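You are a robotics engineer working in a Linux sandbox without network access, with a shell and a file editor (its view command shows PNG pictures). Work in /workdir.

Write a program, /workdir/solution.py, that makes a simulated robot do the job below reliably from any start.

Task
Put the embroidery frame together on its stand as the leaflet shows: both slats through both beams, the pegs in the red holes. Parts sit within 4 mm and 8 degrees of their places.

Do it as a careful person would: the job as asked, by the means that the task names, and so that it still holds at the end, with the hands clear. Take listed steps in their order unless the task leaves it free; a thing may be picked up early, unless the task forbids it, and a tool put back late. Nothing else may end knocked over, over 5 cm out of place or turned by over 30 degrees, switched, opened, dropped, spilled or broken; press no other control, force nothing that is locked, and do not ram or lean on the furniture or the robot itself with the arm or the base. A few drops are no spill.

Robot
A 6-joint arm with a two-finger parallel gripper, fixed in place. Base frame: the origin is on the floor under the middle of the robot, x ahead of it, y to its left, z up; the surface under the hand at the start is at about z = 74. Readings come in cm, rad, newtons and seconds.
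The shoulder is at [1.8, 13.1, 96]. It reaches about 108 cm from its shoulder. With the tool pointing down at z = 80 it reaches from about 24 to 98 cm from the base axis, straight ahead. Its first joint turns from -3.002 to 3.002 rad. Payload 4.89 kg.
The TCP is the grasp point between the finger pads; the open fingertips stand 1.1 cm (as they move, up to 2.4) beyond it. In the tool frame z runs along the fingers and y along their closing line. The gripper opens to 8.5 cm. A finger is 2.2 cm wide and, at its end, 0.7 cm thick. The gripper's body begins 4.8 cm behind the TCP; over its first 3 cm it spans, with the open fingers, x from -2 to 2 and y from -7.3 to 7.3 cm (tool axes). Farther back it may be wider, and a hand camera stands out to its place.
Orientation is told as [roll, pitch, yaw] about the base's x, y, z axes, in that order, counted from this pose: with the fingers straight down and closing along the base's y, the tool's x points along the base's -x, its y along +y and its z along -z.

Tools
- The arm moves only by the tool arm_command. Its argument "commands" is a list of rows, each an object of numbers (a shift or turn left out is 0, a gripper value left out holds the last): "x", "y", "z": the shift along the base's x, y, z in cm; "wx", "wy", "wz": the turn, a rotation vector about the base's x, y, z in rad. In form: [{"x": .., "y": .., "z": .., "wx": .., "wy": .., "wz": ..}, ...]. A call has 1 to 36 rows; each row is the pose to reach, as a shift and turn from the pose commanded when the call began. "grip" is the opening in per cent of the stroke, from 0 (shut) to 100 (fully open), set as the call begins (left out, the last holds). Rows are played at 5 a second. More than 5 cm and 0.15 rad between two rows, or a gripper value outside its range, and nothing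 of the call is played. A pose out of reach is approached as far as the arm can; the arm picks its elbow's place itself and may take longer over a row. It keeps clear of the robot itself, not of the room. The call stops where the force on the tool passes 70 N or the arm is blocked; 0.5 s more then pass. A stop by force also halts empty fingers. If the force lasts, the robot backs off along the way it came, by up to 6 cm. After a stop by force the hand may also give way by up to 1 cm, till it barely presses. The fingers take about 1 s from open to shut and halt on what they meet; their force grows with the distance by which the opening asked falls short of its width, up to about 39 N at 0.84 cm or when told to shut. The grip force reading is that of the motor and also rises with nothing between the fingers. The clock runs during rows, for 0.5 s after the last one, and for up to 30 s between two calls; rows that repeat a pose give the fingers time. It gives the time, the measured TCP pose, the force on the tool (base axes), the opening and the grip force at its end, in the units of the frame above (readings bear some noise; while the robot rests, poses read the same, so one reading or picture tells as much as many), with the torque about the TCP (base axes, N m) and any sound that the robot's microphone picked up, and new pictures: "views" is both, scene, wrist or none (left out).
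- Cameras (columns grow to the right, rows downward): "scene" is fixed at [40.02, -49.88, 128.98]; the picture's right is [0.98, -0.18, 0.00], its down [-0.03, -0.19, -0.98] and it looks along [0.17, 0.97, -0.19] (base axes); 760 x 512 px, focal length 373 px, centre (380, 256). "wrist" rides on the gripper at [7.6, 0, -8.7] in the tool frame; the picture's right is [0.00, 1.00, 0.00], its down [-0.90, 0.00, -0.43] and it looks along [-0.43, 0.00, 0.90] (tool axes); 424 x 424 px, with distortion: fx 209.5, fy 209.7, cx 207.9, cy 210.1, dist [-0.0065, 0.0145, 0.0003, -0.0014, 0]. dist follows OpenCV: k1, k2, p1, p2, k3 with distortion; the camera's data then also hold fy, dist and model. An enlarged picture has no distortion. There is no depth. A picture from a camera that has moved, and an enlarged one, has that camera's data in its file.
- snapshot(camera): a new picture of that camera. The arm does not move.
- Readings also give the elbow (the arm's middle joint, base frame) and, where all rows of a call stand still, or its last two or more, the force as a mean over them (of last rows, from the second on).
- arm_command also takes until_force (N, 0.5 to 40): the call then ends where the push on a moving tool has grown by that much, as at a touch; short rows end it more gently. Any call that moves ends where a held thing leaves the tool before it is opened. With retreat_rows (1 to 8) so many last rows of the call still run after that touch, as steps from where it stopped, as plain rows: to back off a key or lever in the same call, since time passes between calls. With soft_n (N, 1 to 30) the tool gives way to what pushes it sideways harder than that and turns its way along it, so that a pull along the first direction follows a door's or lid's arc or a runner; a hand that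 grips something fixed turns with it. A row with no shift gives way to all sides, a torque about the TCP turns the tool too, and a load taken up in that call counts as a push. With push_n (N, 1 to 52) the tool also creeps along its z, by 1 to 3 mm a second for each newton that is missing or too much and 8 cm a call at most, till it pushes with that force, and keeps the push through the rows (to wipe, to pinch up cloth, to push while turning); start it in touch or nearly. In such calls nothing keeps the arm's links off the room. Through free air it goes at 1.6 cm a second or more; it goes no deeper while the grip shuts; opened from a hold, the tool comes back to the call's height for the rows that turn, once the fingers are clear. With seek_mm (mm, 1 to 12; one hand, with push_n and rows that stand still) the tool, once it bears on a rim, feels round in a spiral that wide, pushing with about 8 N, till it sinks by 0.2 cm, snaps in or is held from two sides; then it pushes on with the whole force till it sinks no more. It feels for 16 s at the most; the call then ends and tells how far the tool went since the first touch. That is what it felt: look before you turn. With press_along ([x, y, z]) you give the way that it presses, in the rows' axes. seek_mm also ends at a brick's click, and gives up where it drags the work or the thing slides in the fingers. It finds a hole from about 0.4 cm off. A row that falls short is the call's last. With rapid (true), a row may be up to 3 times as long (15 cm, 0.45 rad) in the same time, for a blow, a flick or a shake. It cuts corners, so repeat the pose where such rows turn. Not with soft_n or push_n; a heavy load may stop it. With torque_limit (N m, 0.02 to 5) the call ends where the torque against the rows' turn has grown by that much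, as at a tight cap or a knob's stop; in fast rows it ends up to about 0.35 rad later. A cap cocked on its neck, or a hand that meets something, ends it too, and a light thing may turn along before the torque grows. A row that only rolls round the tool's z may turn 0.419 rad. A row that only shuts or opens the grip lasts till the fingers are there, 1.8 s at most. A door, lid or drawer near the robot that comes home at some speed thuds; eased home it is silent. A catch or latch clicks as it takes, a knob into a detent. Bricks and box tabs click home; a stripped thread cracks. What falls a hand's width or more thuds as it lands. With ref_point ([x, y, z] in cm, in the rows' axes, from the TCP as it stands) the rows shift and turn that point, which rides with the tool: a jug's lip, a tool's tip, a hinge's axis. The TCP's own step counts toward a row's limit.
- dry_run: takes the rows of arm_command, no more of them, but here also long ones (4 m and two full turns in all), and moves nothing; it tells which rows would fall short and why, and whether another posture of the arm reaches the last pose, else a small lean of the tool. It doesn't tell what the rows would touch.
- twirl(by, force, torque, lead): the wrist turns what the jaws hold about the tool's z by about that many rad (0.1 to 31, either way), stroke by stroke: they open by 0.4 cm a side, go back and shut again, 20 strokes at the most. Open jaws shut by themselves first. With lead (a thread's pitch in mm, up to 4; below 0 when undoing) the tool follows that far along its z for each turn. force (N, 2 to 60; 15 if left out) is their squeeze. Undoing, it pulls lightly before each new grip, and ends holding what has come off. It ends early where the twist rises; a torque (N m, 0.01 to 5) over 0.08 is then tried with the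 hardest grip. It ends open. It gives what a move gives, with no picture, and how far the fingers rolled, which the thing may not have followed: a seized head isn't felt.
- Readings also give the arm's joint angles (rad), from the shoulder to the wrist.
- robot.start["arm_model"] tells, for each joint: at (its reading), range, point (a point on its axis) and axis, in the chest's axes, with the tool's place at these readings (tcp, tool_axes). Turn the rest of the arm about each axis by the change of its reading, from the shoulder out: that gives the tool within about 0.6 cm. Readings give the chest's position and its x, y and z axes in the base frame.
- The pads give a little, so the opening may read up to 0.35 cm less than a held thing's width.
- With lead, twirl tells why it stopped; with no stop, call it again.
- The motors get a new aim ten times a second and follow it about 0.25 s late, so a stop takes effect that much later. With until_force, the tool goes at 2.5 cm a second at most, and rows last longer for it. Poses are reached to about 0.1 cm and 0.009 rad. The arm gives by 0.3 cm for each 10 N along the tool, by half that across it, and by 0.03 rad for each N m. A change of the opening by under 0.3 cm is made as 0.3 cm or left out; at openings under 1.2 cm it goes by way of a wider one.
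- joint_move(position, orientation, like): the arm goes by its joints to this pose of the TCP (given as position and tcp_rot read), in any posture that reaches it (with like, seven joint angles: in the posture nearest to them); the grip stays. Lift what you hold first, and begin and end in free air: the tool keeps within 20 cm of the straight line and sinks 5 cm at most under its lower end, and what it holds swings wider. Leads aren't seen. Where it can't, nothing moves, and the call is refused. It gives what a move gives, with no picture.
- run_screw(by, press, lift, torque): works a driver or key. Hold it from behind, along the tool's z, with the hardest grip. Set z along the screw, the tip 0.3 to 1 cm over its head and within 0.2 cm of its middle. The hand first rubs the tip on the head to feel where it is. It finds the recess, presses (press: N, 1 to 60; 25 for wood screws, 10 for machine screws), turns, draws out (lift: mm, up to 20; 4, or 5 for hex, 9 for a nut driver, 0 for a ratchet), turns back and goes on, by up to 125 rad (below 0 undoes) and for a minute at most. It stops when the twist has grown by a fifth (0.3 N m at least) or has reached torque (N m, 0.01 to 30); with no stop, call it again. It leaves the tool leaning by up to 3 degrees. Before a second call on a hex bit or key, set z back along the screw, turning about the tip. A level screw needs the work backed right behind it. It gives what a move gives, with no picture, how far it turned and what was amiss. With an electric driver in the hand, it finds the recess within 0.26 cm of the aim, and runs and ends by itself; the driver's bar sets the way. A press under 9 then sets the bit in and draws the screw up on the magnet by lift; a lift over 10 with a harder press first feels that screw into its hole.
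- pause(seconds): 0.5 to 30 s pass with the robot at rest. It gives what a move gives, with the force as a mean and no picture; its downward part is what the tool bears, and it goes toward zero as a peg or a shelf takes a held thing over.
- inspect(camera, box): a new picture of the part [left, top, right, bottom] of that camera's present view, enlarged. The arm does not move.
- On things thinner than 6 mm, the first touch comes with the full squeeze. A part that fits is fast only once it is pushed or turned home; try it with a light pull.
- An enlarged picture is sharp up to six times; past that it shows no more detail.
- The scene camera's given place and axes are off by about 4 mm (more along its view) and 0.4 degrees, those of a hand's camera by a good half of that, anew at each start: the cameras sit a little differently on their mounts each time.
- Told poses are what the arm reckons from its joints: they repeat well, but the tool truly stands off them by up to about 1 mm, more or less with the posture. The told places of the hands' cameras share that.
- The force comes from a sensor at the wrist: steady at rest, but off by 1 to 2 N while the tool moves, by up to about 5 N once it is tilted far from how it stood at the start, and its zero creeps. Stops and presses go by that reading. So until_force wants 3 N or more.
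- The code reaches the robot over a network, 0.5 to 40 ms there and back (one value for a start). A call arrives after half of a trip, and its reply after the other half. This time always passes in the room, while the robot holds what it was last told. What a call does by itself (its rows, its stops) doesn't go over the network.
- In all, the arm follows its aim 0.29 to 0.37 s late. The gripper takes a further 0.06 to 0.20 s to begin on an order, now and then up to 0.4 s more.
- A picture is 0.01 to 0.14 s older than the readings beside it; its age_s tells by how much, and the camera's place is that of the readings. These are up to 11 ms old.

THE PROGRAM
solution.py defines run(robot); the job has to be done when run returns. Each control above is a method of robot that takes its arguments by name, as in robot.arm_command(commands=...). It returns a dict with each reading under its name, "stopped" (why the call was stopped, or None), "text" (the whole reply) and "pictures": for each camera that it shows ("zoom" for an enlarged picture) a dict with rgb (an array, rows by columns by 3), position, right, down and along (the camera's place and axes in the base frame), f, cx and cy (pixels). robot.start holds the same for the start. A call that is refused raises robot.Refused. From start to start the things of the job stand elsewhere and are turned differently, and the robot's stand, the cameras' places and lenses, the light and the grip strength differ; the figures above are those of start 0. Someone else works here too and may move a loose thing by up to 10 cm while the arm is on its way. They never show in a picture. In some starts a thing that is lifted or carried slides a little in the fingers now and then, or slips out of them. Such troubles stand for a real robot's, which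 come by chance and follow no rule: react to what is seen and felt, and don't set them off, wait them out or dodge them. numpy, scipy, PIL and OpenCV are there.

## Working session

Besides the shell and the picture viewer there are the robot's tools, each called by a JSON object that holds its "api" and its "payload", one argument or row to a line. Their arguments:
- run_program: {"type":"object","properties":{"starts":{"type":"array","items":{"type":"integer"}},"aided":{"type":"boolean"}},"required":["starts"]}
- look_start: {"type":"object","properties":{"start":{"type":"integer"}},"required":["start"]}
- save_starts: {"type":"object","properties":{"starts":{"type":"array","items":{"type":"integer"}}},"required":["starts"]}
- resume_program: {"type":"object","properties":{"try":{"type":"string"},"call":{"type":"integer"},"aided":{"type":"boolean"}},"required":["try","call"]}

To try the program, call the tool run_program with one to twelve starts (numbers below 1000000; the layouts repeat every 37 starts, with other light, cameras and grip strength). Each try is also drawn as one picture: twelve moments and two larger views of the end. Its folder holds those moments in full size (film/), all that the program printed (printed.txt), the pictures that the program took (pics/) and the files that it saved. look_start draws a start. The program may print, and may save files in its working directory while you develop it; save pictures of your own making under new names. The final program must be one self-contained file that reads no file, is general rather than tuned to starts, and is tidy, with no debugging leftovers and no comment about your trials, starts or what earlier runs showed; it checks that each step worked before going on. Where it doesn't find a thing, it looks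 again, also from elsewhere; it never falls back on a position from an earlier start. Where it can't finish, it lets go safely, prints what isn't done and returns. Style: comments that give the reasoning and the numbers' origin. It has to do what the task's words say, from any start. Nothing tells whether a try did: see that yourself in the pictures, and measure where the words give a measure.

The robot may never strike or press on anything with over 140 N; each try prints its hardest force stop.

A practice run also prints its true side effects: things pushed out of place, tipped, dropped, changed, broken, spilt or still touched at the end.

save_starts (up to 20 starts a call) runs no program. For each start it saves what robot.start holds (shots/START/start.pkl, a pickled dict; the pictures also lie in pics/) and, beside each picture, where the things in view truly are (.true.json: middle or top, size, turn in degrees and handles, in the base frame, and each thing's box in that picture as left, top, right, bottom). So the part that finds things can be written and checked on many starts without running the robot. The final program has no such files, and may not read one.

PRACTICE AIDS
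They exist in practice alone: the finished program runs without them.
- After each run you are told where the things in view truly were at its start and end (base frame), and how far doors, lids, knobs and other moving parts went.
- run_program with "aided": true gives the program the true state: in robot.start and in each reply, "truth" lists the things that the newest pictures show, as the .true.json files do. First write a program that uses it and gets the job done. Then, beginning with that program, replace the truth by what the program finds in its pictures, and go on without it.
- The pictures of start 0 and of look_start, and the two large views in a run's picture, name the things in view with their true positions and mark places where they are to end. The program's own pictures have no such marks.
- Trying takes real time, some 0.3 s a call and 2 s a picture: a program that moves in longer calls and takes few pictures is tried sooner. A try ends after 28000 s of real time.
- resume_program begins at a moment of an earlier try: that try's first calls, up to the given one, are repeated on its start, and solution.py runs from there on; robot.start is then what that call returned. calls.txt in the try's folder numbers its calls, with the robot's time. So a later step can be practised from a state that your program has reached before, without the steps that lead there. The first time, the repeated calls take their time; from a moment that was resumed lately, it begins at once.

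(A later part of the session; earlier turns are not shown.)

```bash
cd /workdir && cat src/40* src/50*
```

```text
# ----------------------------------------------------------------------------
# The arm
# ----------------------------------------------------------------------------

# Sizes and joint ranges are those that robot.start["arm_model"] tells.
SHOULDER = np.array([6.0, 0.0, 96.0])   # on the first joint's axis
ARM_LENGTH = 42.5 + 39.2
ARM_FOLDED = 14.0
SIDE_OFFSET = 13.4
WRIST_LINK = 10.0
HAND_LENGTH = 24.2
ROLL_RANGE = 2.98                       # of the last joint's 3.054
DOWN = np.diag([-1.0, 1.0, -1.0])       # the tool's axes at roll = pitch = yaw = 0

MAX_ROWS = 36
ROW_TURN = 0.12                         # a row may turn by 0.15 rad and shift by 5 cm
# Paces in cm a row. A stop comes a good row late, and the arm takes 7 N for each
# mm of that, so where a touch is expected it creeps.
BRISK, GUARDED, CREEP = 4.0, 0.5, 0.12
TOUCH = 4.0                             # N; clear of the sensor's 1 to 2 N of drift


class Trouble(Exception):
    """A step did not go as expected. The job looks again and goes on from what it sees."""


class Posture:
    """How the arm stands for a pose of the tool."""

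    def __init__(self, tool):
        fingers = tool[:3, 2]
        wrist = tool[:3, 3] - HAND_LENGTH * fingers
        radius = max(np.hypot(*(wrist - SHOULDER)[:2]), SIDE_OFFSET)
        side = heading(bearing(wrist - SHOULDER) - np.arcsin(SIDE_OFFSET / radius) + np.pi / 2)
        link = unit(np.cross(fingers, side))
        knee = wrist - WRIST_LINK * link
        forearm = knee - SIDE_OFFSET * side
        stretch = np.linalg.norm(forearm - SHOULDER)
        self.roll = np.arctan2(np.cross(tool[:3, 0], link) @ fingers, -link @ tool[:3, 0])
        self.spare = min(ARM_LENGTH - stretch, stretch - 2 * ARM_FOLDED, 50 * (ROLL_RANGE - abs(self.roll)))
        joints = [wrist, (wrist + knee) / 2, knee, (knee + forearm) / 2, forearm]
        self.balls = np.c_[joints, np.full(len(joints), 6.0)]


def round_base(tool):
    """A pose as radius, bearing, height, lean (two numbers) and spin about the fingers.

    Even steps of these swing the arm round its base, and never past the last joint's stop.
    """
    out = tool[:3, 3] - SHOULDER
    rotation = rot(-bearing(out) * UP) @ tool[:3, :3]
    lean = turn_between(-UP, rotation[:, 2])
    roll = Posture(tool).roll
    spin = wrapped(bearing((lean.T @ rotation @ DOWN)[:, 0]) + roll) - roll
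    return np.r_[np.hypot(*out[:2]), bearing(out), tool[2, 3], rotvec(lean)[:2], spin]


def from_base(radius, angle, height, lean_x, lean_y, spin):
    position = SHOULDER + radius * heading(angle) + (height - SHOULDER[2]) * UP
    return pose(position, rot(angle * UP) @ rot((lean_x, lean_y, 0)) @ rot(spin * UP) @ DOWN)


def swing(a, b):
    """Poses a row apart, between two given by round_base."""
    change = np.abs(b - a)
    length = np.linalg.norm([change[0], change[1] * max(a[0], b[0]), change[2]])
    turn = np.hypot(*change[3:5]) + change[1] + change[5]
    count = int(np.ceil(max(length / BRISK, turn / ROW_TURN)))
    return [from_base(*(a + (b - a) * (k + 1) / count)) for k in range(count)]


def straight(a, b, pace):
    turn = rotvec(b[:3, :3] @ a[:3, :3].T)
    count = max(1, int(np.ceil(max(distance(a, b) / pace, np.linalg.norm(turn) * 15 / pace))))
    return [pose(a[:3, 3] + s * (b[:3, 3] - a[:3, 3]), rot(s * turn) @ a[:3, :3])
            for s in np.arange(1, count + 1) / count]


class Arm:
    """Moves the tool, keeps track of what it holds, and takes pictures."""

    def __init__(self, robot):
        self.robot, self.lens = robot, Lens(CAMERA)
        self.held = self.in_hand = None
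        self.opening = FULL_GAP     # how wide the fingers were last opened
        self.note(robot.start)
        self.aim = self.pose        # the pose last commanded, which rows count from

    def note(self, reply):
        rotation = Rotation.from_euler("xyz", reply["tcp_rot"]).as_matrix() @ DOWN
        self.pose, self.gap = pose(reply["position"], rotation), reply["finger_gap"]
        if self.held:
            self.held.pose = self.pose @ self.in_hand

    def follow(self, poses, gap=None, **options):
        """Go through these poses; False if a touch or anything else ended it early."""
        poses = poses + (poses[-1:] or [self.aim])      # the tool lags by a row or two
        if gap is not None:
            options["grip"] = float(np.clip(100 * gap / 8.5, 0, 100))
            self.opening = gap or self.opening
        for first in range(0, len(poses), MAX_ROWS):
            batch, gap_before = poses[first:first + MAX_ROWS], self.gap
            moves = [np.r_[p[:3, 3] - self.aim[:3, 3], rotvec(p[:3, :3] @ self.aim[:3, :3].T)] for p in batch]
            rows = [dict(zip(("x", "y", "z", "wx", "wy", "wz"), move.tolist())) for move in moves]
            reply = self.robot.arm_command(commands=rows, **options)
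            self.note(reply)
            self.aim = batch[-1]
            cut_short = reply["stopped"] or distance(self.pose, self.aim) > 0.6
            if cut_short:
                kept_turn = angle_between(self.pose, self.aim) < 0.012
                self.aim = pose(self.pose[:3, 3], (self.aim if kept_turn else self.pose)[:3, :3])
            if self.held and self.gap < gap_before - 0.5:
                name, self.held = self.held.shape.name, None
                raise Trouble(f"the {name} slipped out of the fingers")
            if cut_short:
                return False
        return True

    def feel(self, goal, pace=GUARDED, force=TOUCH, gap=None):
        """A straight move that ends at a touch; True if nothing was met."""
        if gap is None and distance(self.aim, goal) < 0.02 and angle_between(self.aim, goal) < 0.001:
            return True
        # At speed the sensor now and then tells of a touch in free air; a true one comes again.
        return any(self.follow(straight(self.aim, goal, pace), gap, until_force=force)
                   for _ in range(1 + (pace >= GUARDED)))

    def set_gap(self, gap):
        self.follow([self.aim], gap)

    def picture(self, things, target=None, radius=None):
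        """The hand camera's view without distortion: all of it, or a ball enlarged."""
        size = 424      # pixels; the focal length is about half of that
        centre, half = np.full(2, size / 2), size / 2
        if target is not None:
            x, y, depth = apply(inverse(self.pose @ self.lens.seat), target)
            half = np.clip(size / 2 * radius / depth, size / 12 + 1, size / 2)
            centre = np.clip(centre + size / 2 * np.array([x, y]) / depth, half, size - half)
        box = np.r_[centre - half, centre + half].round().astype(int).tolist()
        picture = self.robot.inspect(camera="wrist", box=box)["pictures"]["zoom"]
        self.lens.weigh(picture["rgb"])
        return View(picture, self.lens, self.pose, self.gap, things)


# ----------------------------------------------------------------------------
# The bench: where things are, and where there is room
# ----------------------------------------------------------------------------

HEADROOM = TABLE_Z + 10.5       # above the finished frame (9 cm) and whatever lies about
ROBOT_BODY = Thing(Shape("robot", BLOCK.patches, [((-25, 22), (-25, 25), (0, 115))]), pose())

# A place in the frame is a shape, an end of the stand (x) and a side of it (y).
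PLACES = ([(BEAM, 0, side) for side in (-1, 1)] + [(SLAT, end, 0) for end in (-1, 1)]
          + [(PEG, end, side) for end in (-1, 1) for side in (-1, 1)])


def bulk(gap, shape=None, in_hand=None):
    """Balls in the tool's axes for the hand, and for a part in it."""
    hand = hand_balls(round(min(gap, FULL_GAP), 1))
    if shape is None:
        return hand
    return np.vstack([hand, np.c_[apply(in_hand, shape.filling), np.zeros(len(shape.filling))]])


def lowest(tool, balls):
    return (apply(tool, balls[:, :3])[:, 2] - balls[:, 3]).min()


def above(tool, balls):
    """The pose straight above at which the hand is clear of all low things."""
    return shifted(tool, max(HEADROOM - lowest(tool, balls), 0) * UP)


def coincide(a, b):
    """Whether two things take up so much of the same room that they have to be one."""
    return np.mean(a.gap_to(b.spine()) < 0.4) > 0.3


def is_gone(view, part):
    """Whether a view shows a part's place, but not the part."""
    points = part.spine()
    labels = view.label_at(view.project(points))
    shown = labels != HAND
    for other in view.things:
        shown &= other.entry(view.eye, points) > 1
    colours = [patch.colour for patch in part.shape.patches]
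    return shown.mean() > 0.6 and np.isin(labels[shown], colours).mean() < 0.4


class Bench:
    def __init__(self):
        self.fixtures, self.loose = [], []
        self.fitted = {}                # the part in each filled place
        self.green = np.zeros(MAP_CELLS.shape[:2], np.uint8)
        self.fence = None
        self.misses = []                # poses of the tool at which taking something failed

    @property
    def settled(self):
        return self.fixtures + list(self.fitted.values())

    @property
    def things(self):
        return self.settled + self.loose

    @property
    def stand(self):
        return next((thing for thing in self.fixtures if thing.shape is STAND), None)

    def map_table(self, views):
        """Note where bare table shows. Walls may stand right behind it, so the arm keeps over it."""
        bare = (from_above(views, TABLE_Z) == GREEN).astype(np.uint8)
        self.green |= cv2.morphologyEx(bare, cv2.MORPH_OPEN, np.ones((5, 5)))
        self.fence = ConvexHull(np.vstack([MAP_CELLS[self.green > 0], (SHOULDER + circle(50))[:, :2]])).equations

    def study(self, views):
        self.map_table(views)
        found = find_fixtures(views)
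        for thing in found:     # the stand's x is counted away from the robot
            if thing.shape is STAND and thing.axis @ (thing.position - SHOULDER) < 0:
                thing.pose = reversed_ends(thing.pose)
        self.fixtures = list({thing.shape: thing for thing in self.fixtures + found}.values())
        for view in views:
            self.note_parts(view)
        for view in views:
            self.note_strays(view)

    def in_reach(self, part):
        off_table = self.fence[:, :2] @ part.position[:2] + self.fence[:, 2]
        return off_table.max() < 3 and np.hypot(*(part.position - SHOULDER)[:2]) < ARM_LENGTH + HAND_LENGTH + 5

    def note_strays(self, view):
        """While a bar is missing, look for one that lies on the wrong side."""
        missing = [kind for kind in (BEAM, SLAT) if sum(thing.kind is kind and thing.share > SURE for thing in self.things) < 2]
        if missing:
            for part in filter(self.in_reach, find_by_wood(view, self.things, missing)):
                self.loose = [old for old in self.loose if not coincide(old, part) or old.share > part.share]
                self.loose += [part] * (not any(coincide(old, part) for old in self.things))
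        view.things = self.things

    def note_parts(self, view):
        """Bring the loose parts up to date with a view; gives those that it shows."""
        found = list(filter(self.in_reach, find_parts(view, self.settled)))
        kept, stale = [], []
        for old in self.loose:
            twins = [new for new in found if coincide(old, new)]
            if not twins and not is_gone(view, old):
                kept.append(old)
            elif len(twins) == 1 and distance(old.pose, twins[0].pose) < 3 and (
                    old.share * old.sharpness > twins[0].share * twins[0].sharpness) and (
                    distance(old.pose, twins[0].pose) < 0.8 or old.shape is PEG and old.share > twins[0].share):
                kept.append(old)        # it has not moved, and was seen better before
                stale += twins
        self.loose = kept + [part for part in found if part not in stale]
        return found

    def goal(self, place):
        """The pose of the part in a place, from what carries it as that truly lies."""
        shape, end, side = place
        if shape is BEAM:
            return self.stand.pose @ pose((0, side * CRADLE_Y, CRADLE_FLOOR + BEAM_HALF[2]))
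        if shape is SLAT:
            a, b = (apply(self.pose_in((BEAM, 0, k)), end * SLOT_X * EX) for k in (-1, 1))
            return flat_pose((a + b) / 2, bearing(b - a))
        return self.pose_in((SLAT, end, 0)) @ upright((side * RING_X, 0, SLAT_HALF[2]))

    def pose_in(self, place):
        return self.fitted[place].pose if place in self.fitted else self.goal(place)

    def tolerance(self, place):
        """The task allows 4 mm. Till it is pegged, a slat has to leave its red holes free of the beams."""
        pegged = any((PEG, place[1], side) in self.fitted for side in (-1, 1))
        return 0.2 if place[0] is SLAT and not pegged else 0.33

    def slot_of(self, part):
        """The place to which a bar is tied: a slat by the slot it is in, a beam by slats in it; or None."""
        for place in PLACES[:4]:
            if place[0] is part.shape and place not in self.fitted:
                line = apply(inverse(self.goal(place)), part.spine())
                off = np.hypot(*line[:, 1:].T)
                if part.shape is BEAM and any(other[0] is SLAT for other in self.fitted) and off.max() < 3:
                    return place
                if part.shape is SLAT and ((np.abs(np.abs(line[:, 0]) - CRADLE_Y) < BEAM_HALF[1]) & (off < 0.8)).any():
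                    return place
        return None

    def burden(self, part):
        """A loose part that lies on this one, or None."""
        for other in self.loose:
            if other is not part and (part.gap_to(other.spine() - (other.shape.bounds[1, 2] + 0.4) * UP) < 0).any() \
                    and (part.gap_to(other.spine()) > 0).all():
                return other
        return None

    def gaps(self, points, without=(), horizon=9.0):
        """Each point's distance from the nearest thing or wall, as far as the horizon."""
        gaps = np.minimum(horizon, -(points[:, :2] @ self.fence[:, :2].T + self.fence[:, 2]).max(1))
        for thing in self.things + [ROBOT_BODY]:
            if thing not in without:
                own = apply(inverse(thing.pose), points)
                near = ((own > thing.shape.bounds[0] - horizon) & (own < thing.shape.bounds[1] + horizon)).all(1)
                # The leaflet is thin card and only roughly measured: it gets a wider berth.
                gaps[near] = np.minimum(gaps[near], thing.gap_to(points[near]) - 1.0 * (thing.shape is LEAFLET))
        return gaps

    def room(self, tool, balls, without=(), spare=0.5):
        """The least distance of hand and wrist from anything; -1 if they cannot be there."""
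        posture = Posture(tool)
        if posture.spare < spare or min(lowest(tool, balls), lowest(pose(), posture.balls)) < TABLE_Z:
            return -1.0
        return min((self.gaps(apply(tool, balls[:, :3]), without, 7.5) - balls[:, 3]).min(),
                   (self.gaps(posture.balls[:, :3], without) - posture.balls[:, 3]).min())

    def room_along(self, tools, balls, without=(), least=0.0):
        """The least room at these poses; it is not looked into further once there is too little."""
        room = np.inf
        for tool in tools:
            room = min(room, self.room(tool, balls, without))
            if room < least:
                return -1.0
        return room

    def room_down(self, tool, balls, without=(), least=0.0):
        """The least room on the way straight down to a pose, in steps no thicker than a slat."""
        return self.room_along([tool] + straight(tool, above(tool, balls), 0.8), balls, without, least)

    def route(self, start, goal, balls):
        """A free way between two poses above the low things: direct, higher, or drawn in; or None."""
        a, b = round_base(start), round_base(goal)
        spare = min(0.7, Posture(start).spare, Posture(goal).spare) - 0.2
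        margin = min(1.1, self.room(start, balls, (), spare), self.room(goal, balls, (), spare)) - 0.1
        detours = [[np.r_[min(p[0], radius), p[1], max(a[2], b[2]) + rise, p[3:]] for p in (a, b)]
                   for rise in (0, 6, 14, 24) for radius in (110, 88, 80, 68, 55)]
        for detour in [[]] + detours:
            stops = [a] + detour + [b]
            path = [tool for leg in zip(stops, stops[1:]) for tool in swing(*leg)]
            if all(lowest(tool, balls) > HEADROOM - 0.5 and self.room(tool, balls, (), spare) > margin for tool in path):
                return path
        return None

    def free_spots(self, part):
        """Where a part can be laid by: a slat across the beams, else on bare table in easy reach."""
        if part.shape is SLAT and all((BEAM, 0, side) in self.fitted for side in (-1, 1)):
            for x, way in itertools.product((0, -3, 3), (-1, 1)):
                yield self.stand.pose @ flat_pose((x, 0, BEAM_TOP + SLAT_HALF[2]), way * np.pi / 2)
        margin = 5.0    # for the fingers, and for a peg that rolls a little
        bare = cv2.erode(self.green, np.ones((7, 7)))
        level = TABLE_Z + part.shape.bounds[1, 2]
        spots = [SHOULDER + radius * heading(angle) + (level - SHOULDER[2]) * UP
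                 for radius in range(52, 86, 4) for angle in np.arange(-np.pi, np.pi, 0.06)]
        for spot in sorted(spots, key=lambda spot: np.linalg.norm(spot - part.position)):
            for turn in (0.6, -0.6, 1.2, -1.2, 1.9, -1.9, 2.6, -2.6):
                place = flat_pose(spot, bearing(spot - SHOULDER) + turn)
                line = Thing(part.shape, place).spine()
                cells = np.rint(line[:, :2]).astype(int) + MAP_HALF
                if (bare[cells[:, 0], cells[:, 1]].all() and self.gaps(line, [part]).min() > margin
                        and self.stand.gap_to(line).min() > 2 * margin):
                    yield place
```

```bash
cd /workdir && cat src/60*
```

```text
# ----------------------------------------------------------------------------
# Choosing how to take a part
# ----------------------------------------------------------------------------

SLAT_START = 25.8       # a slat this far out of its place has its tip just before the first beam
SLAT_REAR = -12.4       # fingers that hold a slat here are still outside the frame when it is home
SNUG = 0.12             # the least room that the fingers are given
DETOUR = 4.4            # what it costs to lay a part by and take it anew


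def width(shape):
    return 2 * shape.bounds[1, 1]


class Hold:
    """A way to hold a part that lies along x, with the tool's pose in the part's axes.

    The pads sit at along, with their lowest corner at depth. The fingers lean forward
    by pitch and sideways by roll, and come askew by skew (degrees).
    """

    def __init__(self, shape, cost, along, depth, pitch, roll=0, skew=0):
        self.cost, self.along = cost, along
        pitch, roll, skew = np.radians([pitch, roll, skew])
        fingers, forward = np.sin(pitch) * EX - np.cos(pitch) * UP, np.cos(pitch) * EX + np.sin(pitch) * UP
        # The last 2.2 cm of a pad are a square; this is its middle.
        middle = (depth + 1.1 * (np.cos(pitch) + abs(np.sin(pitch)))) * UP
        tool = pose(middle - (fingertip(width(shape)) - 1.1) * fingers,
                    np.c_[forward, np.cross(fingers, forward), fingers])
        self.tool = pose(along * EX, rot(roll * EX) @ rot(skew * UP)) @ tool
        self.span = width(shape) / np.cos(skew) + 2.2 * abs(np.tan(skew))


def by_cost(holds):
    return sorted(holds, key=lambda hold: hold.cost)


# Holds that will do for fitting. A beam is taken near its middle. A slat is taken at its
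# rear end; if that would start out of reach, farther forward, and the grip is shifted
# on the way. A peg is taken by its head with the fingers leaning toward the pin, so
# that they still point downward once it is stood up.
FITTING_HOLDS = {
    BEAM: by_cost(Hold(BEAM, abs(along) / 4 + abs(pitch) / 20 + 2 * (depth > 0), along, depth, pitch)
                  for along in (0, -3, 3, -6, 6) for depth in (-0.25, 0.55) for pitch in (0, 15, -15, 30)),
    SLAT: by_cost(Hold(SLAT, abs(pitch) / 10 + 4 * (depth + 0.9) + (along > SLAT_REAR), along, depth, pitch)
                  for along in (SLAT_REAR, -6) for depth in (-0.9, -0.6, -0.28) for pitch in (0, 10, -10, 20, -20, -28)),
    PEG: by_cost(Hold(PEG, abs(pitch - 50) / 10 + 3 * (along < -2), along, -0.56, pitch)
                 for along in (-2.0, -2.4) for pitch in (50, 43, 57, 36)),
}

# Holds that only serve to bring a part to where it can be taken properly.
FETCHING_HOLDS = {
    shape: by_cost(Hold(shape, abs(along - centre) / 5 + abs(pitch) / 25 + abs(roll) / 10 + abs(skew) / 10 + k,
                        along, depth, pitch, roll, skew)
                   for along in alongs for k, depth in enumerate(depths) for pitch in (0, 20, -20, 40, -40)
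                   for roll in rolls for skew in skews)
    for shape, centre, alongs, depths, rolls, skews in (
        (BEAM, 0, (0, -5, 5, -9, 9), (-0.25, 0.55), (0, 10, -10, 20, -20), (0,)),
        (SLAT, 0, (0, -5, 5, -12.4, 12.4), (-0.9, -0.5, -0.28), (0, 10, -10, 20, -20, 28, -28), (0,)),
        (PEG, -1.5, (-1.5, -0.5, -2.5), (-0.56, -0.3, -0.12), (0, 7, -7, 14, -14), (0, 25, -25)))}


def lying_frames(part):
    """The poses of a part that look alike and that a hold may be counted from."""
    if part.shape is PEG and abs(part.axis[2]) > 0.8:
        return [nudged(part.pose, (0, 0, 0, turn, 0, 0)) for turn in np.radians(np.arange(0, 360, 30))]
    if part.shape is PEG:
        side = unit(np.cross(UP, part.axis))
        return [pose(part.position, np.c_[part.axis, side, np.cross(part.axis, side)])]
    return [part.pose, reversed_ends(part.pose)]


def goal_frames(shape, goal, side):
    """The poses that fill a place. The hand comes to a peg's hole from inside the frame."""
    if shape is PEG:
        return [nudged(goal, (0, 0, 0, np.pi * (side > 0) + turn, 0, 0))
                for turn in np.radians([0, 15, -15, 28, -28, 40, -40])]
    return [goal, reversed_ends(goal)]


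Plan = collections.namedtuple("Plan", "cost frame hold gap goal")


def cost_of(plan):
    return plan.cost if plan else np.inf


def crowding(room):
    """What it costs to work with little room."""
    return 4 * max(0.75 - room, 0) if room > SNUG else np.inf


def ways_to_take(bench, part, hold):
    """(cost, frame, opening) for each way round that a hold can be had."""
    for frame in lying_frames(part):
        tool, best = frame @ hold.tool, (-np.inf, None)
        if Posture(tool).spare < 0.5:
            continue
        for play in (0.8, 0.5, 0.25):
            gap = hold.span + 2 * play
            if best[0] < play:
                best = max(best, (min(play, bench.room_down(tool, bulk(gap), [part])), gap))
        if best[0] > SNUG:
            failures = sum(distance(tool, other) < 1.5 and angle_between(tool, other) < 0.2 for other in bench.misses)
            yield crowding(best[0]) + 0.3 * max(4 - Posture(tool).spare, 0) + 2 * failures, frame, best[1]


def cost_to_leave(bench, part, hold, goal, run_up=0.0):
    """What it costs to bring a held part to its goal, lengthwise for the last run_up, and let go."""
    hand, start = bulk(hold.span + 1.0), shifted(goal @ hold.tool, -run_up * goal[:3, 0])
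    tool = shifted(goal @ hold.tool, (SLAT_REAR - hold.along) * bool(run_up) * goal[:3, 0])
    room = bench.room_down(tool, hand, [part])
    if run_up and room > SNUG:
        room = min(room, *(bench.room(step, hand, [part]) for step in straight(start, tool, 3.0)))
    if run_up == SLAT_START and room > SNUG:
        room = min(room, bench.room_down(start, bulk(hold.span, SLAT, inverse(hold.tool)), [part]))
    return crowding(room) + 0.3 * max(4 - min(Posture(tool).spare, Posture(start).spare), 0)


def plan_fitting(bench, part, goals):
    """The best way to take a part and fit it, or None."""
    best, threaded = None, bench.slot_of(part)
    for hold in FITTING_HOLDS[part.shape]:
        if hold.cost >= cost_of(best):
            break
        ways = sorted(ways_to_take(bench, part, hold), key=lambda way: way[0])
        for (cost, frame, gap), goal in itertools.product(ways if threaded else ways[:1], goals):
            run_up = SLAT_START * (part.shape is SLAT)
            if threaded:    # it can only slide on from where it is
                run_up = (goal[:3, 3] - frame[:3, 3]) @ goal[:3, 0]
                if frame[:3, 0] @ goal[:3, 0] < 0 or run_up < hold.along - SLAT_REAR - 1:
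                    continue
            cost += hold.cost + cost_to_leave(bench, part, hold, goal, run_up)
            if cost < cost_of(best):
                best = Plan(cost, frame, hold, gap, goal)
    return best


def least_cost(bench, part, goals):
    """What fitting would cost if the part lay as handily as can be."""
    least = np.inf
    for hold, goal in itertools.product(FITTING_HOLDS[part.shape], goals):
        if hold.cost < least:
            least = min(least, hold.cost + cost_to_leave(bench, part, hold, goal, SLAT_START * (part.shape is SLAT)))
    return least


def plan_fetching(bench, part, goals=(), limit=np.inf):
    """A way to lay a part by, where fitting it then costs less than the limit; or None."""
    ways = []
    for hold in FETCHING_HOLDS[part.shape]:
        if len(ways) >= 4 and hold.cost >= ways[3].cost:
            break
        ways += [Plan(hold.cost + cost, frame, hold, gap, None) for cost, frame, gap in ways_to_take(bench, part, hold)]
        ways.sort(key=lambda way: way.cost)
    here = part.pose
    for spot in itertools.islice(bench.free_spots(part), 300 * bool(ways)):
        way = next((way for way in ways[:4] if cost_to_leave(bench, part, way.hold, spot) < 1), None)
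        part.pose = spot
        handy = way and (not goals or cost_of(plan_fitting(bench, part, goals)) < limit)
        part.pose = here
        if handy:
            return way._replace(goal=spot)
    return None
```

```bash
cd /workdir && cat src/70*; cat my/dbg.py my/mk.sh my/d.sh
```

```text
# ----------------------------------------------------------------------------
# The job
# ----------------------------------------------------------------------------

FIRM = 8.0          # N; more than any part weighs or rubs, for moves on which nothing should be met
MAX_TROUBLES = 25

# How far a held part may have slid. A peg's distance from the camera is hard to judge,
# for its round sides gleam, so that is left as the table gave it.
IN_HAND = {BEAM: (1.0, 0.3, 0.5, 0.03, 0.1, 0.03), SLAT: (1.0, 0.3, 0.5, 0.05, 0.1, 0.03),
           PEG: (0.5, 0.2, 1e-3, 1e-4, 1e-4, 0.1)}


def viewpoints(target, away, spin):
    """Poses from which the camera looks at a point: from straight above, then more and more outward."""
    upright_camera = rot(np.arccos(CAMERA[2, 2]) * EY) @ DOWN
    for turn, tilt in itertools.product((0, 0.8, -0.8), (0, 0.2, 0.4, 0.6, 0.8, 1.0)):
        rotation = (rot(bearing(target - SHOULDER) * UP) @ rot(-tilt * EY)
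                    @ rot(wrapped(spin + turn) * UP) @ upright_camera)
        yield pose(target - rotation @ (CAMERA[:3, 3] + away * CAMERA[:3, 2]), rotation)


class Job:
    def __init__(self, robot):
        self.arm, self.bench = Arm(robot), Bench()
        self.home = round_base(self.arm.pose)[1]    # the bearing at which the table lies
        self.calibrated = False
        self.troubles = 0

    # ---- moving about ----

    def load(self):
        arm = self.arm
        return bulk(arm.gap, arm.held.shape, arm.in_hand) if arm.held else bulk(FULL_GAP)

    def rise(self):
        if not self.arm.feel(above(self.arm.aim, self.load()), force=FIRM):
            raise Trouble("the hand caught on something on its way up")

    def travel(self, goal):
        """Rise, and swing over to above the goal; an empty hand opens on the way."""
        self.rise()
        path = self.bench.route(self.arm.aim, above(goal, self.load()), self.load())
        if path is None:
            raise Trouble("there is no free way")
        if not self.arm.follow(path, gap=None if self.arm.held else FULL_GAP):
            raise Trouble("the arm was stopped on its way")

    def bring(self, place, pace=GUARDED, force=TOUCH):
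        """Move the held part straight to a pose; True if nothing was met."""
        return self.arm.feel(place @ inverse(self.arm.in_hand), pace, force)

    # ---- looking ----

    def look(self, target, away, radius, spin=0.0):
        for tool in viewpoints(target, away, spin):
            if self.bench.room(tool, self.load()) > 2 and lowest(tool, self.load()) > HEADROOM:
                self.travel(tool)
                return self.arm.picture(self.bench.things, target, radius)
        raise Trouble("there is no room to look from")

    def survey(self):
        """Sweep the camera over the table, to either side for as long as the table goes on."""
        arm, views = self.arm, []
        # From here the picture spans the table from 35 cm out to beyond reach. Each
        # further survey stands a little elsewhere, to see behind what hid something.
        radius, height, lean = ((55, 115, -0.08), (66, 111, 0.12), (48, 108, -0.2))[self.troubles % 3]
        for way in (1, -1):
            for step in range(way < 0, 6):
                angle = self.home + 0.44 * way * step
                if step:
                    ahead = [SHOULDER + r * heading(angle + way * a) + (TABLE_Z - SHOULDER[2]) * UP
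                             for r in range(50, 100, 4) for a in np.linspace(-0.04, 0.2, 5)]
                    if max((view.label_at(view.project(ahead)) == GREEN).mean() for view in views) < 0.1:
                        break
                lookout = np.array([radius, angle, height, 0, lean, 0])
                if self.bench.fence is not None:
                    self.travel(from_base(*lookout))
                elif not arm.follow(swing(round_base(arm.aim), lookout), gap=FULL_GAP):
                    raise Trouble("the arm was stopped on its way")
                views.append(arm.picture([]))
        self.bench.study(views)
        if not self.calibrated:
            self.calibrate()
            self.bench.loose = []
            self.bench.study(views)
        if self.bench.stand is None:
            raise Trouble("the stand is not to be seen")

    def calibrate(self):
        """Views of one bar from all sides and from near and far tell how the camera truly sits."""
        bars = [part for part in self.bench.loose if part.shape is not PEG and part.slack is RESTING]
        if not bars:
            raise Trouble("no beam or slat is to be seen")
        bar = min(bars, key=lambda part: abs(np.hypot(*(part.position - SHOULDER)[:2]) - 60))
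        views = [self.look(bar.position, away, 19, spin)
                 for away, spin in ((42, -2.5), (26, -1.3), (34, 0), (26, 1.3), (42, 2.5))]
        fit([bar], views, RESTING, ROUGHLY + (0.1, 0.1), self.arm.lens)
        if min(fit([bar], [view], (1e-3,) * 6, (0.1,)) for view in views) < SURE:
            self.arm.lens.seat = CAMERA
            raise Trouble(f"the views of the {bar.shape.name} do not agree")
        self.calibrated = True

    def look_closely(self, part):
        """The part as a near view shows it, with what lies around it; None if it is not there."""
        for spin in (0, 1.3):
            view = self.look(part.position, *((26, 14) if part.shape is PEG else (30, 20)), spin)
            self.bench.map_table([view])
            found = self.bench.note_parts(view)
            view.things = self.bench.things
            near = [other for other in self.bench.loose if other.shape is part.shape
                    and distance(other.pose, part.pose) < 4 and (other in found or other is part)]
            for other in near:
                if fit([other], [view], other.slack) > SURE:
                    return other
            if not near:
                break
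        return None

    def check_frame(self):
        """Measure the stand and all that is fitted; what is not in its place counts as loose again."""
        bench = self.bench
        doubtful = [place for place in PLACES if place in bench.fitted]
        for spin in (0, 1.3, -1.3):
            view = self.look(bench.stand.position + 4 * UP, 36, 20, spin)
            if spin == 0 and fit([bench.stand], [view], RESTING, ROUGHLY) < LIKELY:
                raise Trouble("the stand is not where it was")
            for place in list(doubtful):
                part, goal = bench.fitted[place], bench.goal(place)
                part.pose = goal
                part.share = fit([part], [view], part.slack)
                if part.share > SURE and distance(part.pose, goal) < bench.tolerance(place):
                    doubtful.remove(place)
            if not doubtful:
                return
        for place in doubtful:
            bench.loose.append(bench.fitted.pop(place))
        raise Trouble(f"a {doubtful[0][0].name} does not sit in its place")

    def measure(self, part, slack):
        """Correct the pose of the part before or in the fingers."""
        things = self.bench.things + [part] * (part is self.arm.held)
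        view = self.arm.picture(things, *((part.position, 4.0) if part.shape is PEG else ()))
        if fit([part], [view], slack, ROUGHLY[1:] + (0.1,)) < LIKELY:
            raise Trouble(f"the {part.shape.name} is not where it was")
        return view

    def gauge(self):
        """Measure how the held part sits in the fingers by now."""
        arm = self.arm
        view = self.measure(arm.held, IN_HAND[arm.held.shape])
        arm.in_hand = inverse(arm.pose) @ arm.held.pose
        return view

    # ---- taking and leaving ----

    def close_on(self, part):
        arm = self.arm
        arm.set_gap(0)
        if abs(arm.gap - width(part.shape)) > 0.4:
            raise Trouble(f"the fingers did not close on the {part.shape.name}")
        arm.held, arm.in_hand = part, inverse(arm.pose) @ part.pose

    def take(self, part, plan):
        arm = self.arm
        part.pose = plan.frame
        self.travel(part.pose @ plan.hold.tool)
        self.measure(part, part.slack)
        tool = part.pose @ plan.hold.tool
        if distance(part.pose, plan.frame) > 0.8:
            raise Trouble(f"the {part.shape.name} has moved")
        self.bench.misses.append(tool)      # till it has worked
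        # A touch within the last 3 mm is the fingertips meeting what the part lies on.
        if not arm.feel(tool, gap=plan.gap):
            if distance(arm.pose, tool) > 0.3:
                raise Trouble(f"the fingers met something above the {part.shape.name}")
            arm.feel(shifted(arm.aim, 0.12 * UP), force=FIRM)
        self.measure(part, part.slack)
        if distance(part.pose @ plan.hold.tool, arm.pose) > 0.6:
            raise Trouble(f"the {part.shape.name} has moved")
        self.close_on(part)
        self.bench.misses.pop()
        self.bench.loose.remove(part)

    def release(self):
        part, self.arm.held = self.arm.held, None
        self.arm.set_gap(self.arm.gap + 1.0)
        return part

    def lay_by(self, spot):
        """Set the held part down on a free spot."""
        self.travel(spot @ inverse(self.arm.in_hand))
        if self.bring(shifted(spot, 0.8 * UP)):
            self.bring(shifted(spot, -0.1 * UP), CREEP)
        part = self.release()
        part.pose, part.slack, part.sharpness = spot, RESTING, 0.0
        self.bench.loose.append(part)

    def let_go(self):
        """Leave the hand empty and above everything, whatever it was doing."""
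        arm, bench = self.arm, self.bench
        if arm.held and bench.slot_of(arm.held):
            # A slat stays in the beams if they bear its middle; otherwise it is drawn out.
            out = (bench.goal(bench.slot_of(arm.held))[:3, 3] - arm.held.position) @ arm.held.axis
            if out < CRADLE_Y or not self.bring(shifted(arm.held.pose, (out - SLAT_START) * arm.held.axis), force=FIRM):
                bench.loose.append(self.release())
        if arm.held:
            self.rise()
            for spot in bench.free_spots(arm.held):
                if bench.room_down(spot @ inverse(arm.in_hand), bulk(arm.gap + 1.0)) > 0.5:
                    self.lay_by(spot)
                    break
        if arm.held:
            arm.feel(shifted(arm.aim, (TABLE_Z - lowest(arm.aim, self.load())) * UP))
            self.release()
        elif lowest(arm.aim, bulk(arm.gap)) < HEADROOM - 0.5:
            arm.set_gap(max(arm.gap, arm.opening))
        self.rise()

    # ---- fitting ----

    def lay_beam(self, plan, _):
        """A cradle is only 2 mm longer than the beam: one end goes in first and feels for its wall."""
        arm, goal, tilt = self.arm, plan.goal, np.radians(3)
        along, across = goal[:3, 0], goal[:3, 1]
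        low_edge = BEAM_HALF * (1, 0, -1)
        self.travel(goal @ inverse(arm.in_hand))
        for aside in (0, 0.15, -0.15, 0.3, -0.3):
            self.bring(shifted(goal, 3.5 * UP), force=FIRM)
            self.gauge()
            tilted = shifted(swung(goal, apply(goal, low_edge), tilt * across),
                             0.6 * UP - 0.35 * along + aside * across)
            if self.bring(shifted(tilted, 1.0 * UP)) and self.bring(tilted, CREEP):
                arm.feel(shifted(arm.aim, 0.9 * along), CREEP)
                arm.feel(swung(arm.aim, apply(arm.held.pose, low_edge), -tilt * across), CREEP)
                self.bring(shifted(arm.held.pose, (goal[2, 3] - 0.2 - arm.held.position[2]) * UP), CREEP)
                if arm.held.position[2] < goal[2, 3] + 0.3:
                    return
            arm.feel(shifted(arm.aim, 1.5 * UP), force=FIRM)
        raise Trouble("the beam does not go into its cradle")

    def enter_slot(self, before):
        """Push the slat's tip into the slot that lies just ahead of this pose."""
        arm, along, tip = self.arm, before[:3, 0], SLAT_HALF[0] * EX
        pivot = apply(before, tip - 2 * CRADLE_Y * EX)      # where the other beam may hold it
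        # If it is blocked, the tip is tried a little higher, lower, and to either side.
        for up, aside in ((0, 0), (0.3, 0), (-0.3, 0), (0, 0.35), (0, -0.35), (0.6, 0), (-0.6, 0)):
            aim = swung(before, pivot, (aside * UP - up * before[:3, 1]) / (2 * CRADLE_Y))
            self.bring(aim, force=FIRM)
            # The arm's angles are good to 0.005 rad, which is over 1 mm at the tip.
            trim = apply(aim, tip) - apply(arm.held.pose, tip)
            if np.linalg.norm(trim) < 0.4:
                aim = shifted(aim, trim)
                self.bring(aim, force=FIRM)
            went_on = self.bring(shifted(aim, 2.5 * along), 2 * CREEP, 1.5 * TOUCH)
            self.gauge()
            if went_on and self.bench.slot_of(arm.held):
                return
            arm.feel(shifted(arm.aim, ((before[:3, 3] - arm.held.position) @ along - 0.1) * along), force=FIRM)
        raise Trouble("the slat does not go into its slot")

    def thread_slat(self, plan, _):
        """Push the slat through one beam and the other, till it stands out evenly."""
        arm, goal, along = self.arm, plan.goal, plan.goal[:3, 0]

        def still_out():
            return (goal[:3, 3] - arm.held.position) @ along

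        if not self.bench.slot_of(arm.held):
            start = shifted(goal, -SLAT_START * along)
            self.travel(start @ inverse(arm.in_hand))
            self.gauge()
            if not self.bring(start):
                raise Trouble("something lies in the slat's way")
            self.gauge()
        for mouth in (SLAT_START, SLAT_START - 2 * CRADLE_Y):
            if still_out() > mouth - 2.5:
                self.enter_slot(shifted(goal, -mouth * along))
        if plan.hold.along > SLAT_REAR:     # both beams bear it by now
            slat = self.release()
            if not arm.feel(shifted(arm.aim, (SLAT_REAR - plan.hold.along) * along)):
                raise Trouble("the fingers caught on the slat")
            self.close_on(slat)
        if not self.bring(goal, force=FIRM):
            raise Trouble("the slat sticks in the beams")
        self.gauge()
        self.bring(shifted(arm.held.pose, still_out() * along), CREEP, FIRM)

    def pin_to_hole(self, slat, side):
        """With the pin's tip resting on the slat, one picture tells how far off the hole is."""
        peg, hole = self.arm.held, (side * RING_X, 0, SLAT_HALF[2])
        view, seen = self.gauge(), Thing(SLAT, slat.pose)
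        view.things = [thing for thing in view.things if thing is not slat]
        if fit([seen], [view], (1.0, 1.0, 1e-3, 1e-4, 1e-4, 1e-4)) < LIKELY:
            return np.zeros(3)
        points = [apply(seen.pose, hole), apply(peg.pose, PEG_PIN * EX)]
        return np.subtract(*view.on_plane(view.project(points), points[0][2]))

    def set_peg(self, plan, place):
        """Lower the pin into its hole; the height at which it is stopped tells what it met."""
        arm, goal, (_, end, side) = self.arm, plan.goal, place
        slat = self.bench.fitted[SLAT, end, 0]
        inward = -side * slat.axis
        self.travel(goal @ inverse(arm.in_hand))
        if not self.bring(shifted(goal, (PEG_PIN + 0.9) * UP)):
            raise Trouble("something stands over the red hole")
        self.gauge()
        aim = goal
        for attempt in range(8):
            self.bring(shifted(aim, (PEG_PIN + 0.5) * UP), force=FIRM)
            self.bring(shifted(aim, -0.3 * UP), CREEP)
            # The head passes the beam by half a millimetre. If it lands on it, the pin
            # is in the hole already and can draw the slat inward.
            for _ in range(3):
                if 0.4 < arm.held.position[2] - goal[2, 3] < PEG_PIN - 0.25:
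                    arm.feel(shifted(arm.aim, 0.12 * inward + 0.05 * UP), CREEP)
                    arm.feel(shifted(arm.aim, (goal[2, 3] - 0.3 - arm.held.position[2]) * UP), CREEP)
            if arm.held.position[2] - goal[2, 3] < 0.4:
                return
            miss = self.pin_to_hole(slat, side)
            if arm.held.position[2] - goal[2, 3] > PEG_PIN + 0.6 or np.linalg.norm(miss) > 1.5:
                break
            if np.linalg.norm(miss) < 0.1 or attempt > 3:
                miss = miss + 0.15 * heading(2.4 * attempt)
            aim = pose(arm.held.position + miss + (goal[2, 3] - arm.held.position[2]) * UP, goal[:3, :3])
            arm.feel(shifted(arm.aim, 0.5 * UP), force=FIRM)
        raise Trouble("the peg does not go into its hole")

    def fetch(self, part, goals=(), limit=np.inf):
        """Lay a part by, if there is a way to; tells whether there was."""
        plan = plan_fetching(self.bench, part, goals, limit)
        if plan:
            self.take(part, plan)
            self.lay_by(plan.goal)
        return plan is not None

    def advance(self, place):
        """Fit the handiest part into a place, or do what has to come before that."""
        bench, (shape, _, side) = self.bench, place
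        goals = goal_frames(shape, bench.goal(place), side)

        def effort(part):
            return (bench.slot_of(part) != place, part.share < SURE, bench.burden(part) is not None,
                    cost_of(plan_fitting(bench, part, goals)))

        for part in sorted((part for part in bench.loose if part.shape is shape), key=effort):
            part = self.look_closely(part)
            if part is None or bench.slot_of(part) not in (None, place):
                continue
            if bench.burden(part) and self.fetch(bench.burden(part)):
                return
            plan, limit = plan_fitting(bench, part, goals), least_cost(bench, part, goals) + DETOUR
            if cost_of(plan) > limit and not bench.slot_of(part) and self.fetch(part, goals, limit - 1):
                return
            if plan:
                self.take(part, plan)
                {BEAM: self.lay_beam, SLAT: self.thread_slat, PEG: self.set_peg}[shape](plan, place)
                bench.fitted[place] = self.release()
                part.slack = STANDING if shape is PEG else RESTING
                self.check_frame()
                return
        raise Trouble(f"no {shape.name} is to be had")

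    def carry_on(self):
        """Take up the job from what is seen now."""
        self.let_go()
        self.survey()
        self.check_frame()
        for place in PLACES:
            for _ in range(5):
                if place not in self.bench.fitted:
                    self.advance(place)
            if place not in self.bench.fitted:
                raise Trouble(f"no {place[0].name} could be brought to hand")


def run(robot):
    job = Job(robot)
    while job.troubles < MAX_TROUBLES:
        try:
            job.carry_on()
            break
        except (Trouble, robot.Refused) as trouble:
            print(f"Looking again, for {trouble}.")
            job.troubles += 1
    try:
        job.let_go()
    except (Trouble, robot.Refused) as trouble:
        print(f"The hand could not be drawn back: {trouble}.")
    missing = [place[0].name for place in PLACES if place not in job.bench.fitted]
    print(f"Not done; still to be fitted: {', '.join(missing)}." if missing else "The frame is put together.")


# ---- development only ----
import pickle as _pk, time as _tm
_LOG = []
def desc(T): return '%s y%.2f t%s' % (np.round(T[:3, 3], 2), np.degrees(bearing(T[:3, 0])), np.round(np.degrees(np.arcsin(np.clip(T[2, :2],-1,1))), 2))
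def d6(T): return '%s %s' % (np.round(T[:3, 3], 2), np.round(np.degrees(rotvec(T)), 2))
np.set_printoptions(suppress=True)
import sys as _sys, builtins as _bi
_F = open('dbg.txt', 'w', buffering=1)
def dp(*a): _bi.print(*a, file=_F)
def print(*a): dp('>>>>', *a); _bi.print('#%d' % _R[0].n, *a)
_R = []
def _where(k=2):
    f = _sys._getframe(k); n = []
    while f and len(n) < 4:
        if f.f_code.co_name not in ('follow', 'feel', 'set_gap', '_take', '_pic', '<listcomp>', '<genexpr>'): n.append(f.f_code.co_name)
        f = f.f_back
    return '<'.join(n[:3])
class _Robot:
    def __init__(s, r): s.r = r; s.start = r.start; s.Refused = r.Refused; s.n = 0; s.last = r.start; _R[:] = [s]
    def __getattr__(s, name):
        def call(**kw):
            s.n += 1; rep = getattr(s.r, name)(**kw)
            if name == 'inspect':
                s.pic = (s.n, rep['pictures']['zoom'], rep.get('truth'))
            elif 'position' in rep:
                s.last = rep
                extra = [l for l in rep['text'].split('\n') if ':' in l and l.split(':')[0] not in ('clock','position','tcp_rot','contact_force','torque','finger_gap','finger_force','joint angles','elbow','joints allow a turn about the tool\'s z of','chest position','chest axes') or ':' not in l]
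                dp(' #%d t%.0f %s r%d %s gap %.2f F%s %s' % (s.n, rep['clock'], _where(), len(kw.get('commands', [])), rep['position'], rep['finger_gap'], rep['contact_force'], ' '.join(extra).replace('the force on the tool changed by as much as was asked; the commanded pose now lies on the row\'s line, as far along as the tool got','TOUCH')[:200]))
            return rep
        return call
_picture = Arm.picture
def _pic(self, things, target=None, radius=None):
    v = _picture(self, things, target, radius); n, p, truth = self.robot.pic
    v.rec = dict(n=n, where=_where(), picture={k: p[k] for k in ('rgb', 'f', 'cx', 'cy')}, truth=truth, carrier=self.pose, gap=self.gap, seat=self.lens.seat, balance=self.lens.balance,
                 things=[(t.shape.name, t.pose.copy()) for t in things], fits=[])
    _LOG.append(v.rec); dp(' #%d picture %s' % (n, v.rec['where'])); return v
Arm.picture = _pic
_fit = fit
def fit(things, views, slack, *a, **k):
    before = [t.pose for t in things]; q = _fit(things, views, slack, *a, **k)
    for t, b in zip(things, before):
        views[-1].rec['fits'].append((t.shape.name, b, t.pose.copy(), q, _where()))
        if _where().split('<')[0] not in ('best_of','weed'): dp('    fit %s %s q%.2f %s moved %s' % (_where().split('<')[0], t.shape.name, q, desc(t.pose), d6(inverse(b) @ t.pose)))
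    return q
_Jtake = Job.take
def _take(self, part, plan):
    t = plan.hold.tool
    dp('== take %s at %s cost %.1f along %.1f fingers %s gap %.1f goal %s' % (part.shape.name, desc(plan.frame), plan.cost, plan.hold.along, np.round(t[:3, 2], 2), plan.gap, desc(plan.goal)))
    _Jtake(self, part, plan); dp('   in hand off', d6(t @ self.arm.in_hand))
Job.take = _take
_Jg = Job.gauge
def gauge(self):
    v = _Jg(self); return v
_note = Bench.note_parts
def _np(self, view):
    f = _note(self, view)
    for t in f: view.rec['fits'].append((t.shape.name, t.pose, t.pose.copy(), t.share, 'found'))
    dp('    found', '; '.join('%s %s q%.2f' % (t.shape.name, desc(t.pose), t.share) for t in f), '| loose', ''.join(t.shape.name[0] for t in self.loose)); return f
Bench.note_parts = _np
_cal = Job.calibrate
def calibrate(self):
    _cal(self); dp('== seat', np.round((inverse(CAMERA) @ self.arm.lens.seat)[:3, 3], 2), np.round(rotvec(inverse(CAMERA) @ self.arm.lens.seat), 4))
Job.calibrate = calibrate
MAX_TROUBLES = 6
_run = run
def run(robot):
    try: _run(_Robot(robot))
    finally: _pk.dump(_LOG, open('log.pkl', 'wb'))
#!/bin/bash
# mk.sh [final]
cd /workdir
if [ "$1" = final ]; then cat src/[0-9]*.py > solution.py; else cat src/[0-9]*.py my/dbg.py > solution.py; fi
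python -m py_compile solution.py && rm -rf __pycache__; wc -l solution.py
#!/bin/bash
# d.sh RUN from to : condensed debug log
f=$(ls -d /workdir/runs/$1*|head -1)/dbg.txt
awk -v a=$2 -v b=$3 '/^ #[0-9]+ /{n=substr($1,2)+0} n>=a&&n<=b' $f | grep -v "${4:-found\|picture\|find_fix\|survey}" | sed 's/<carry_on.*<run//; s/<carry_on//; s/<fill//; s/ gap / g/; s/mean force.*//; s/  */ /g; s/\[ /[/g; s/-0\.\([] ]\)/0\1/g; s/ 0\.\([] ]\)/ 0\1/g; s/stopped in //' | cut -c1-${5:-190}
```

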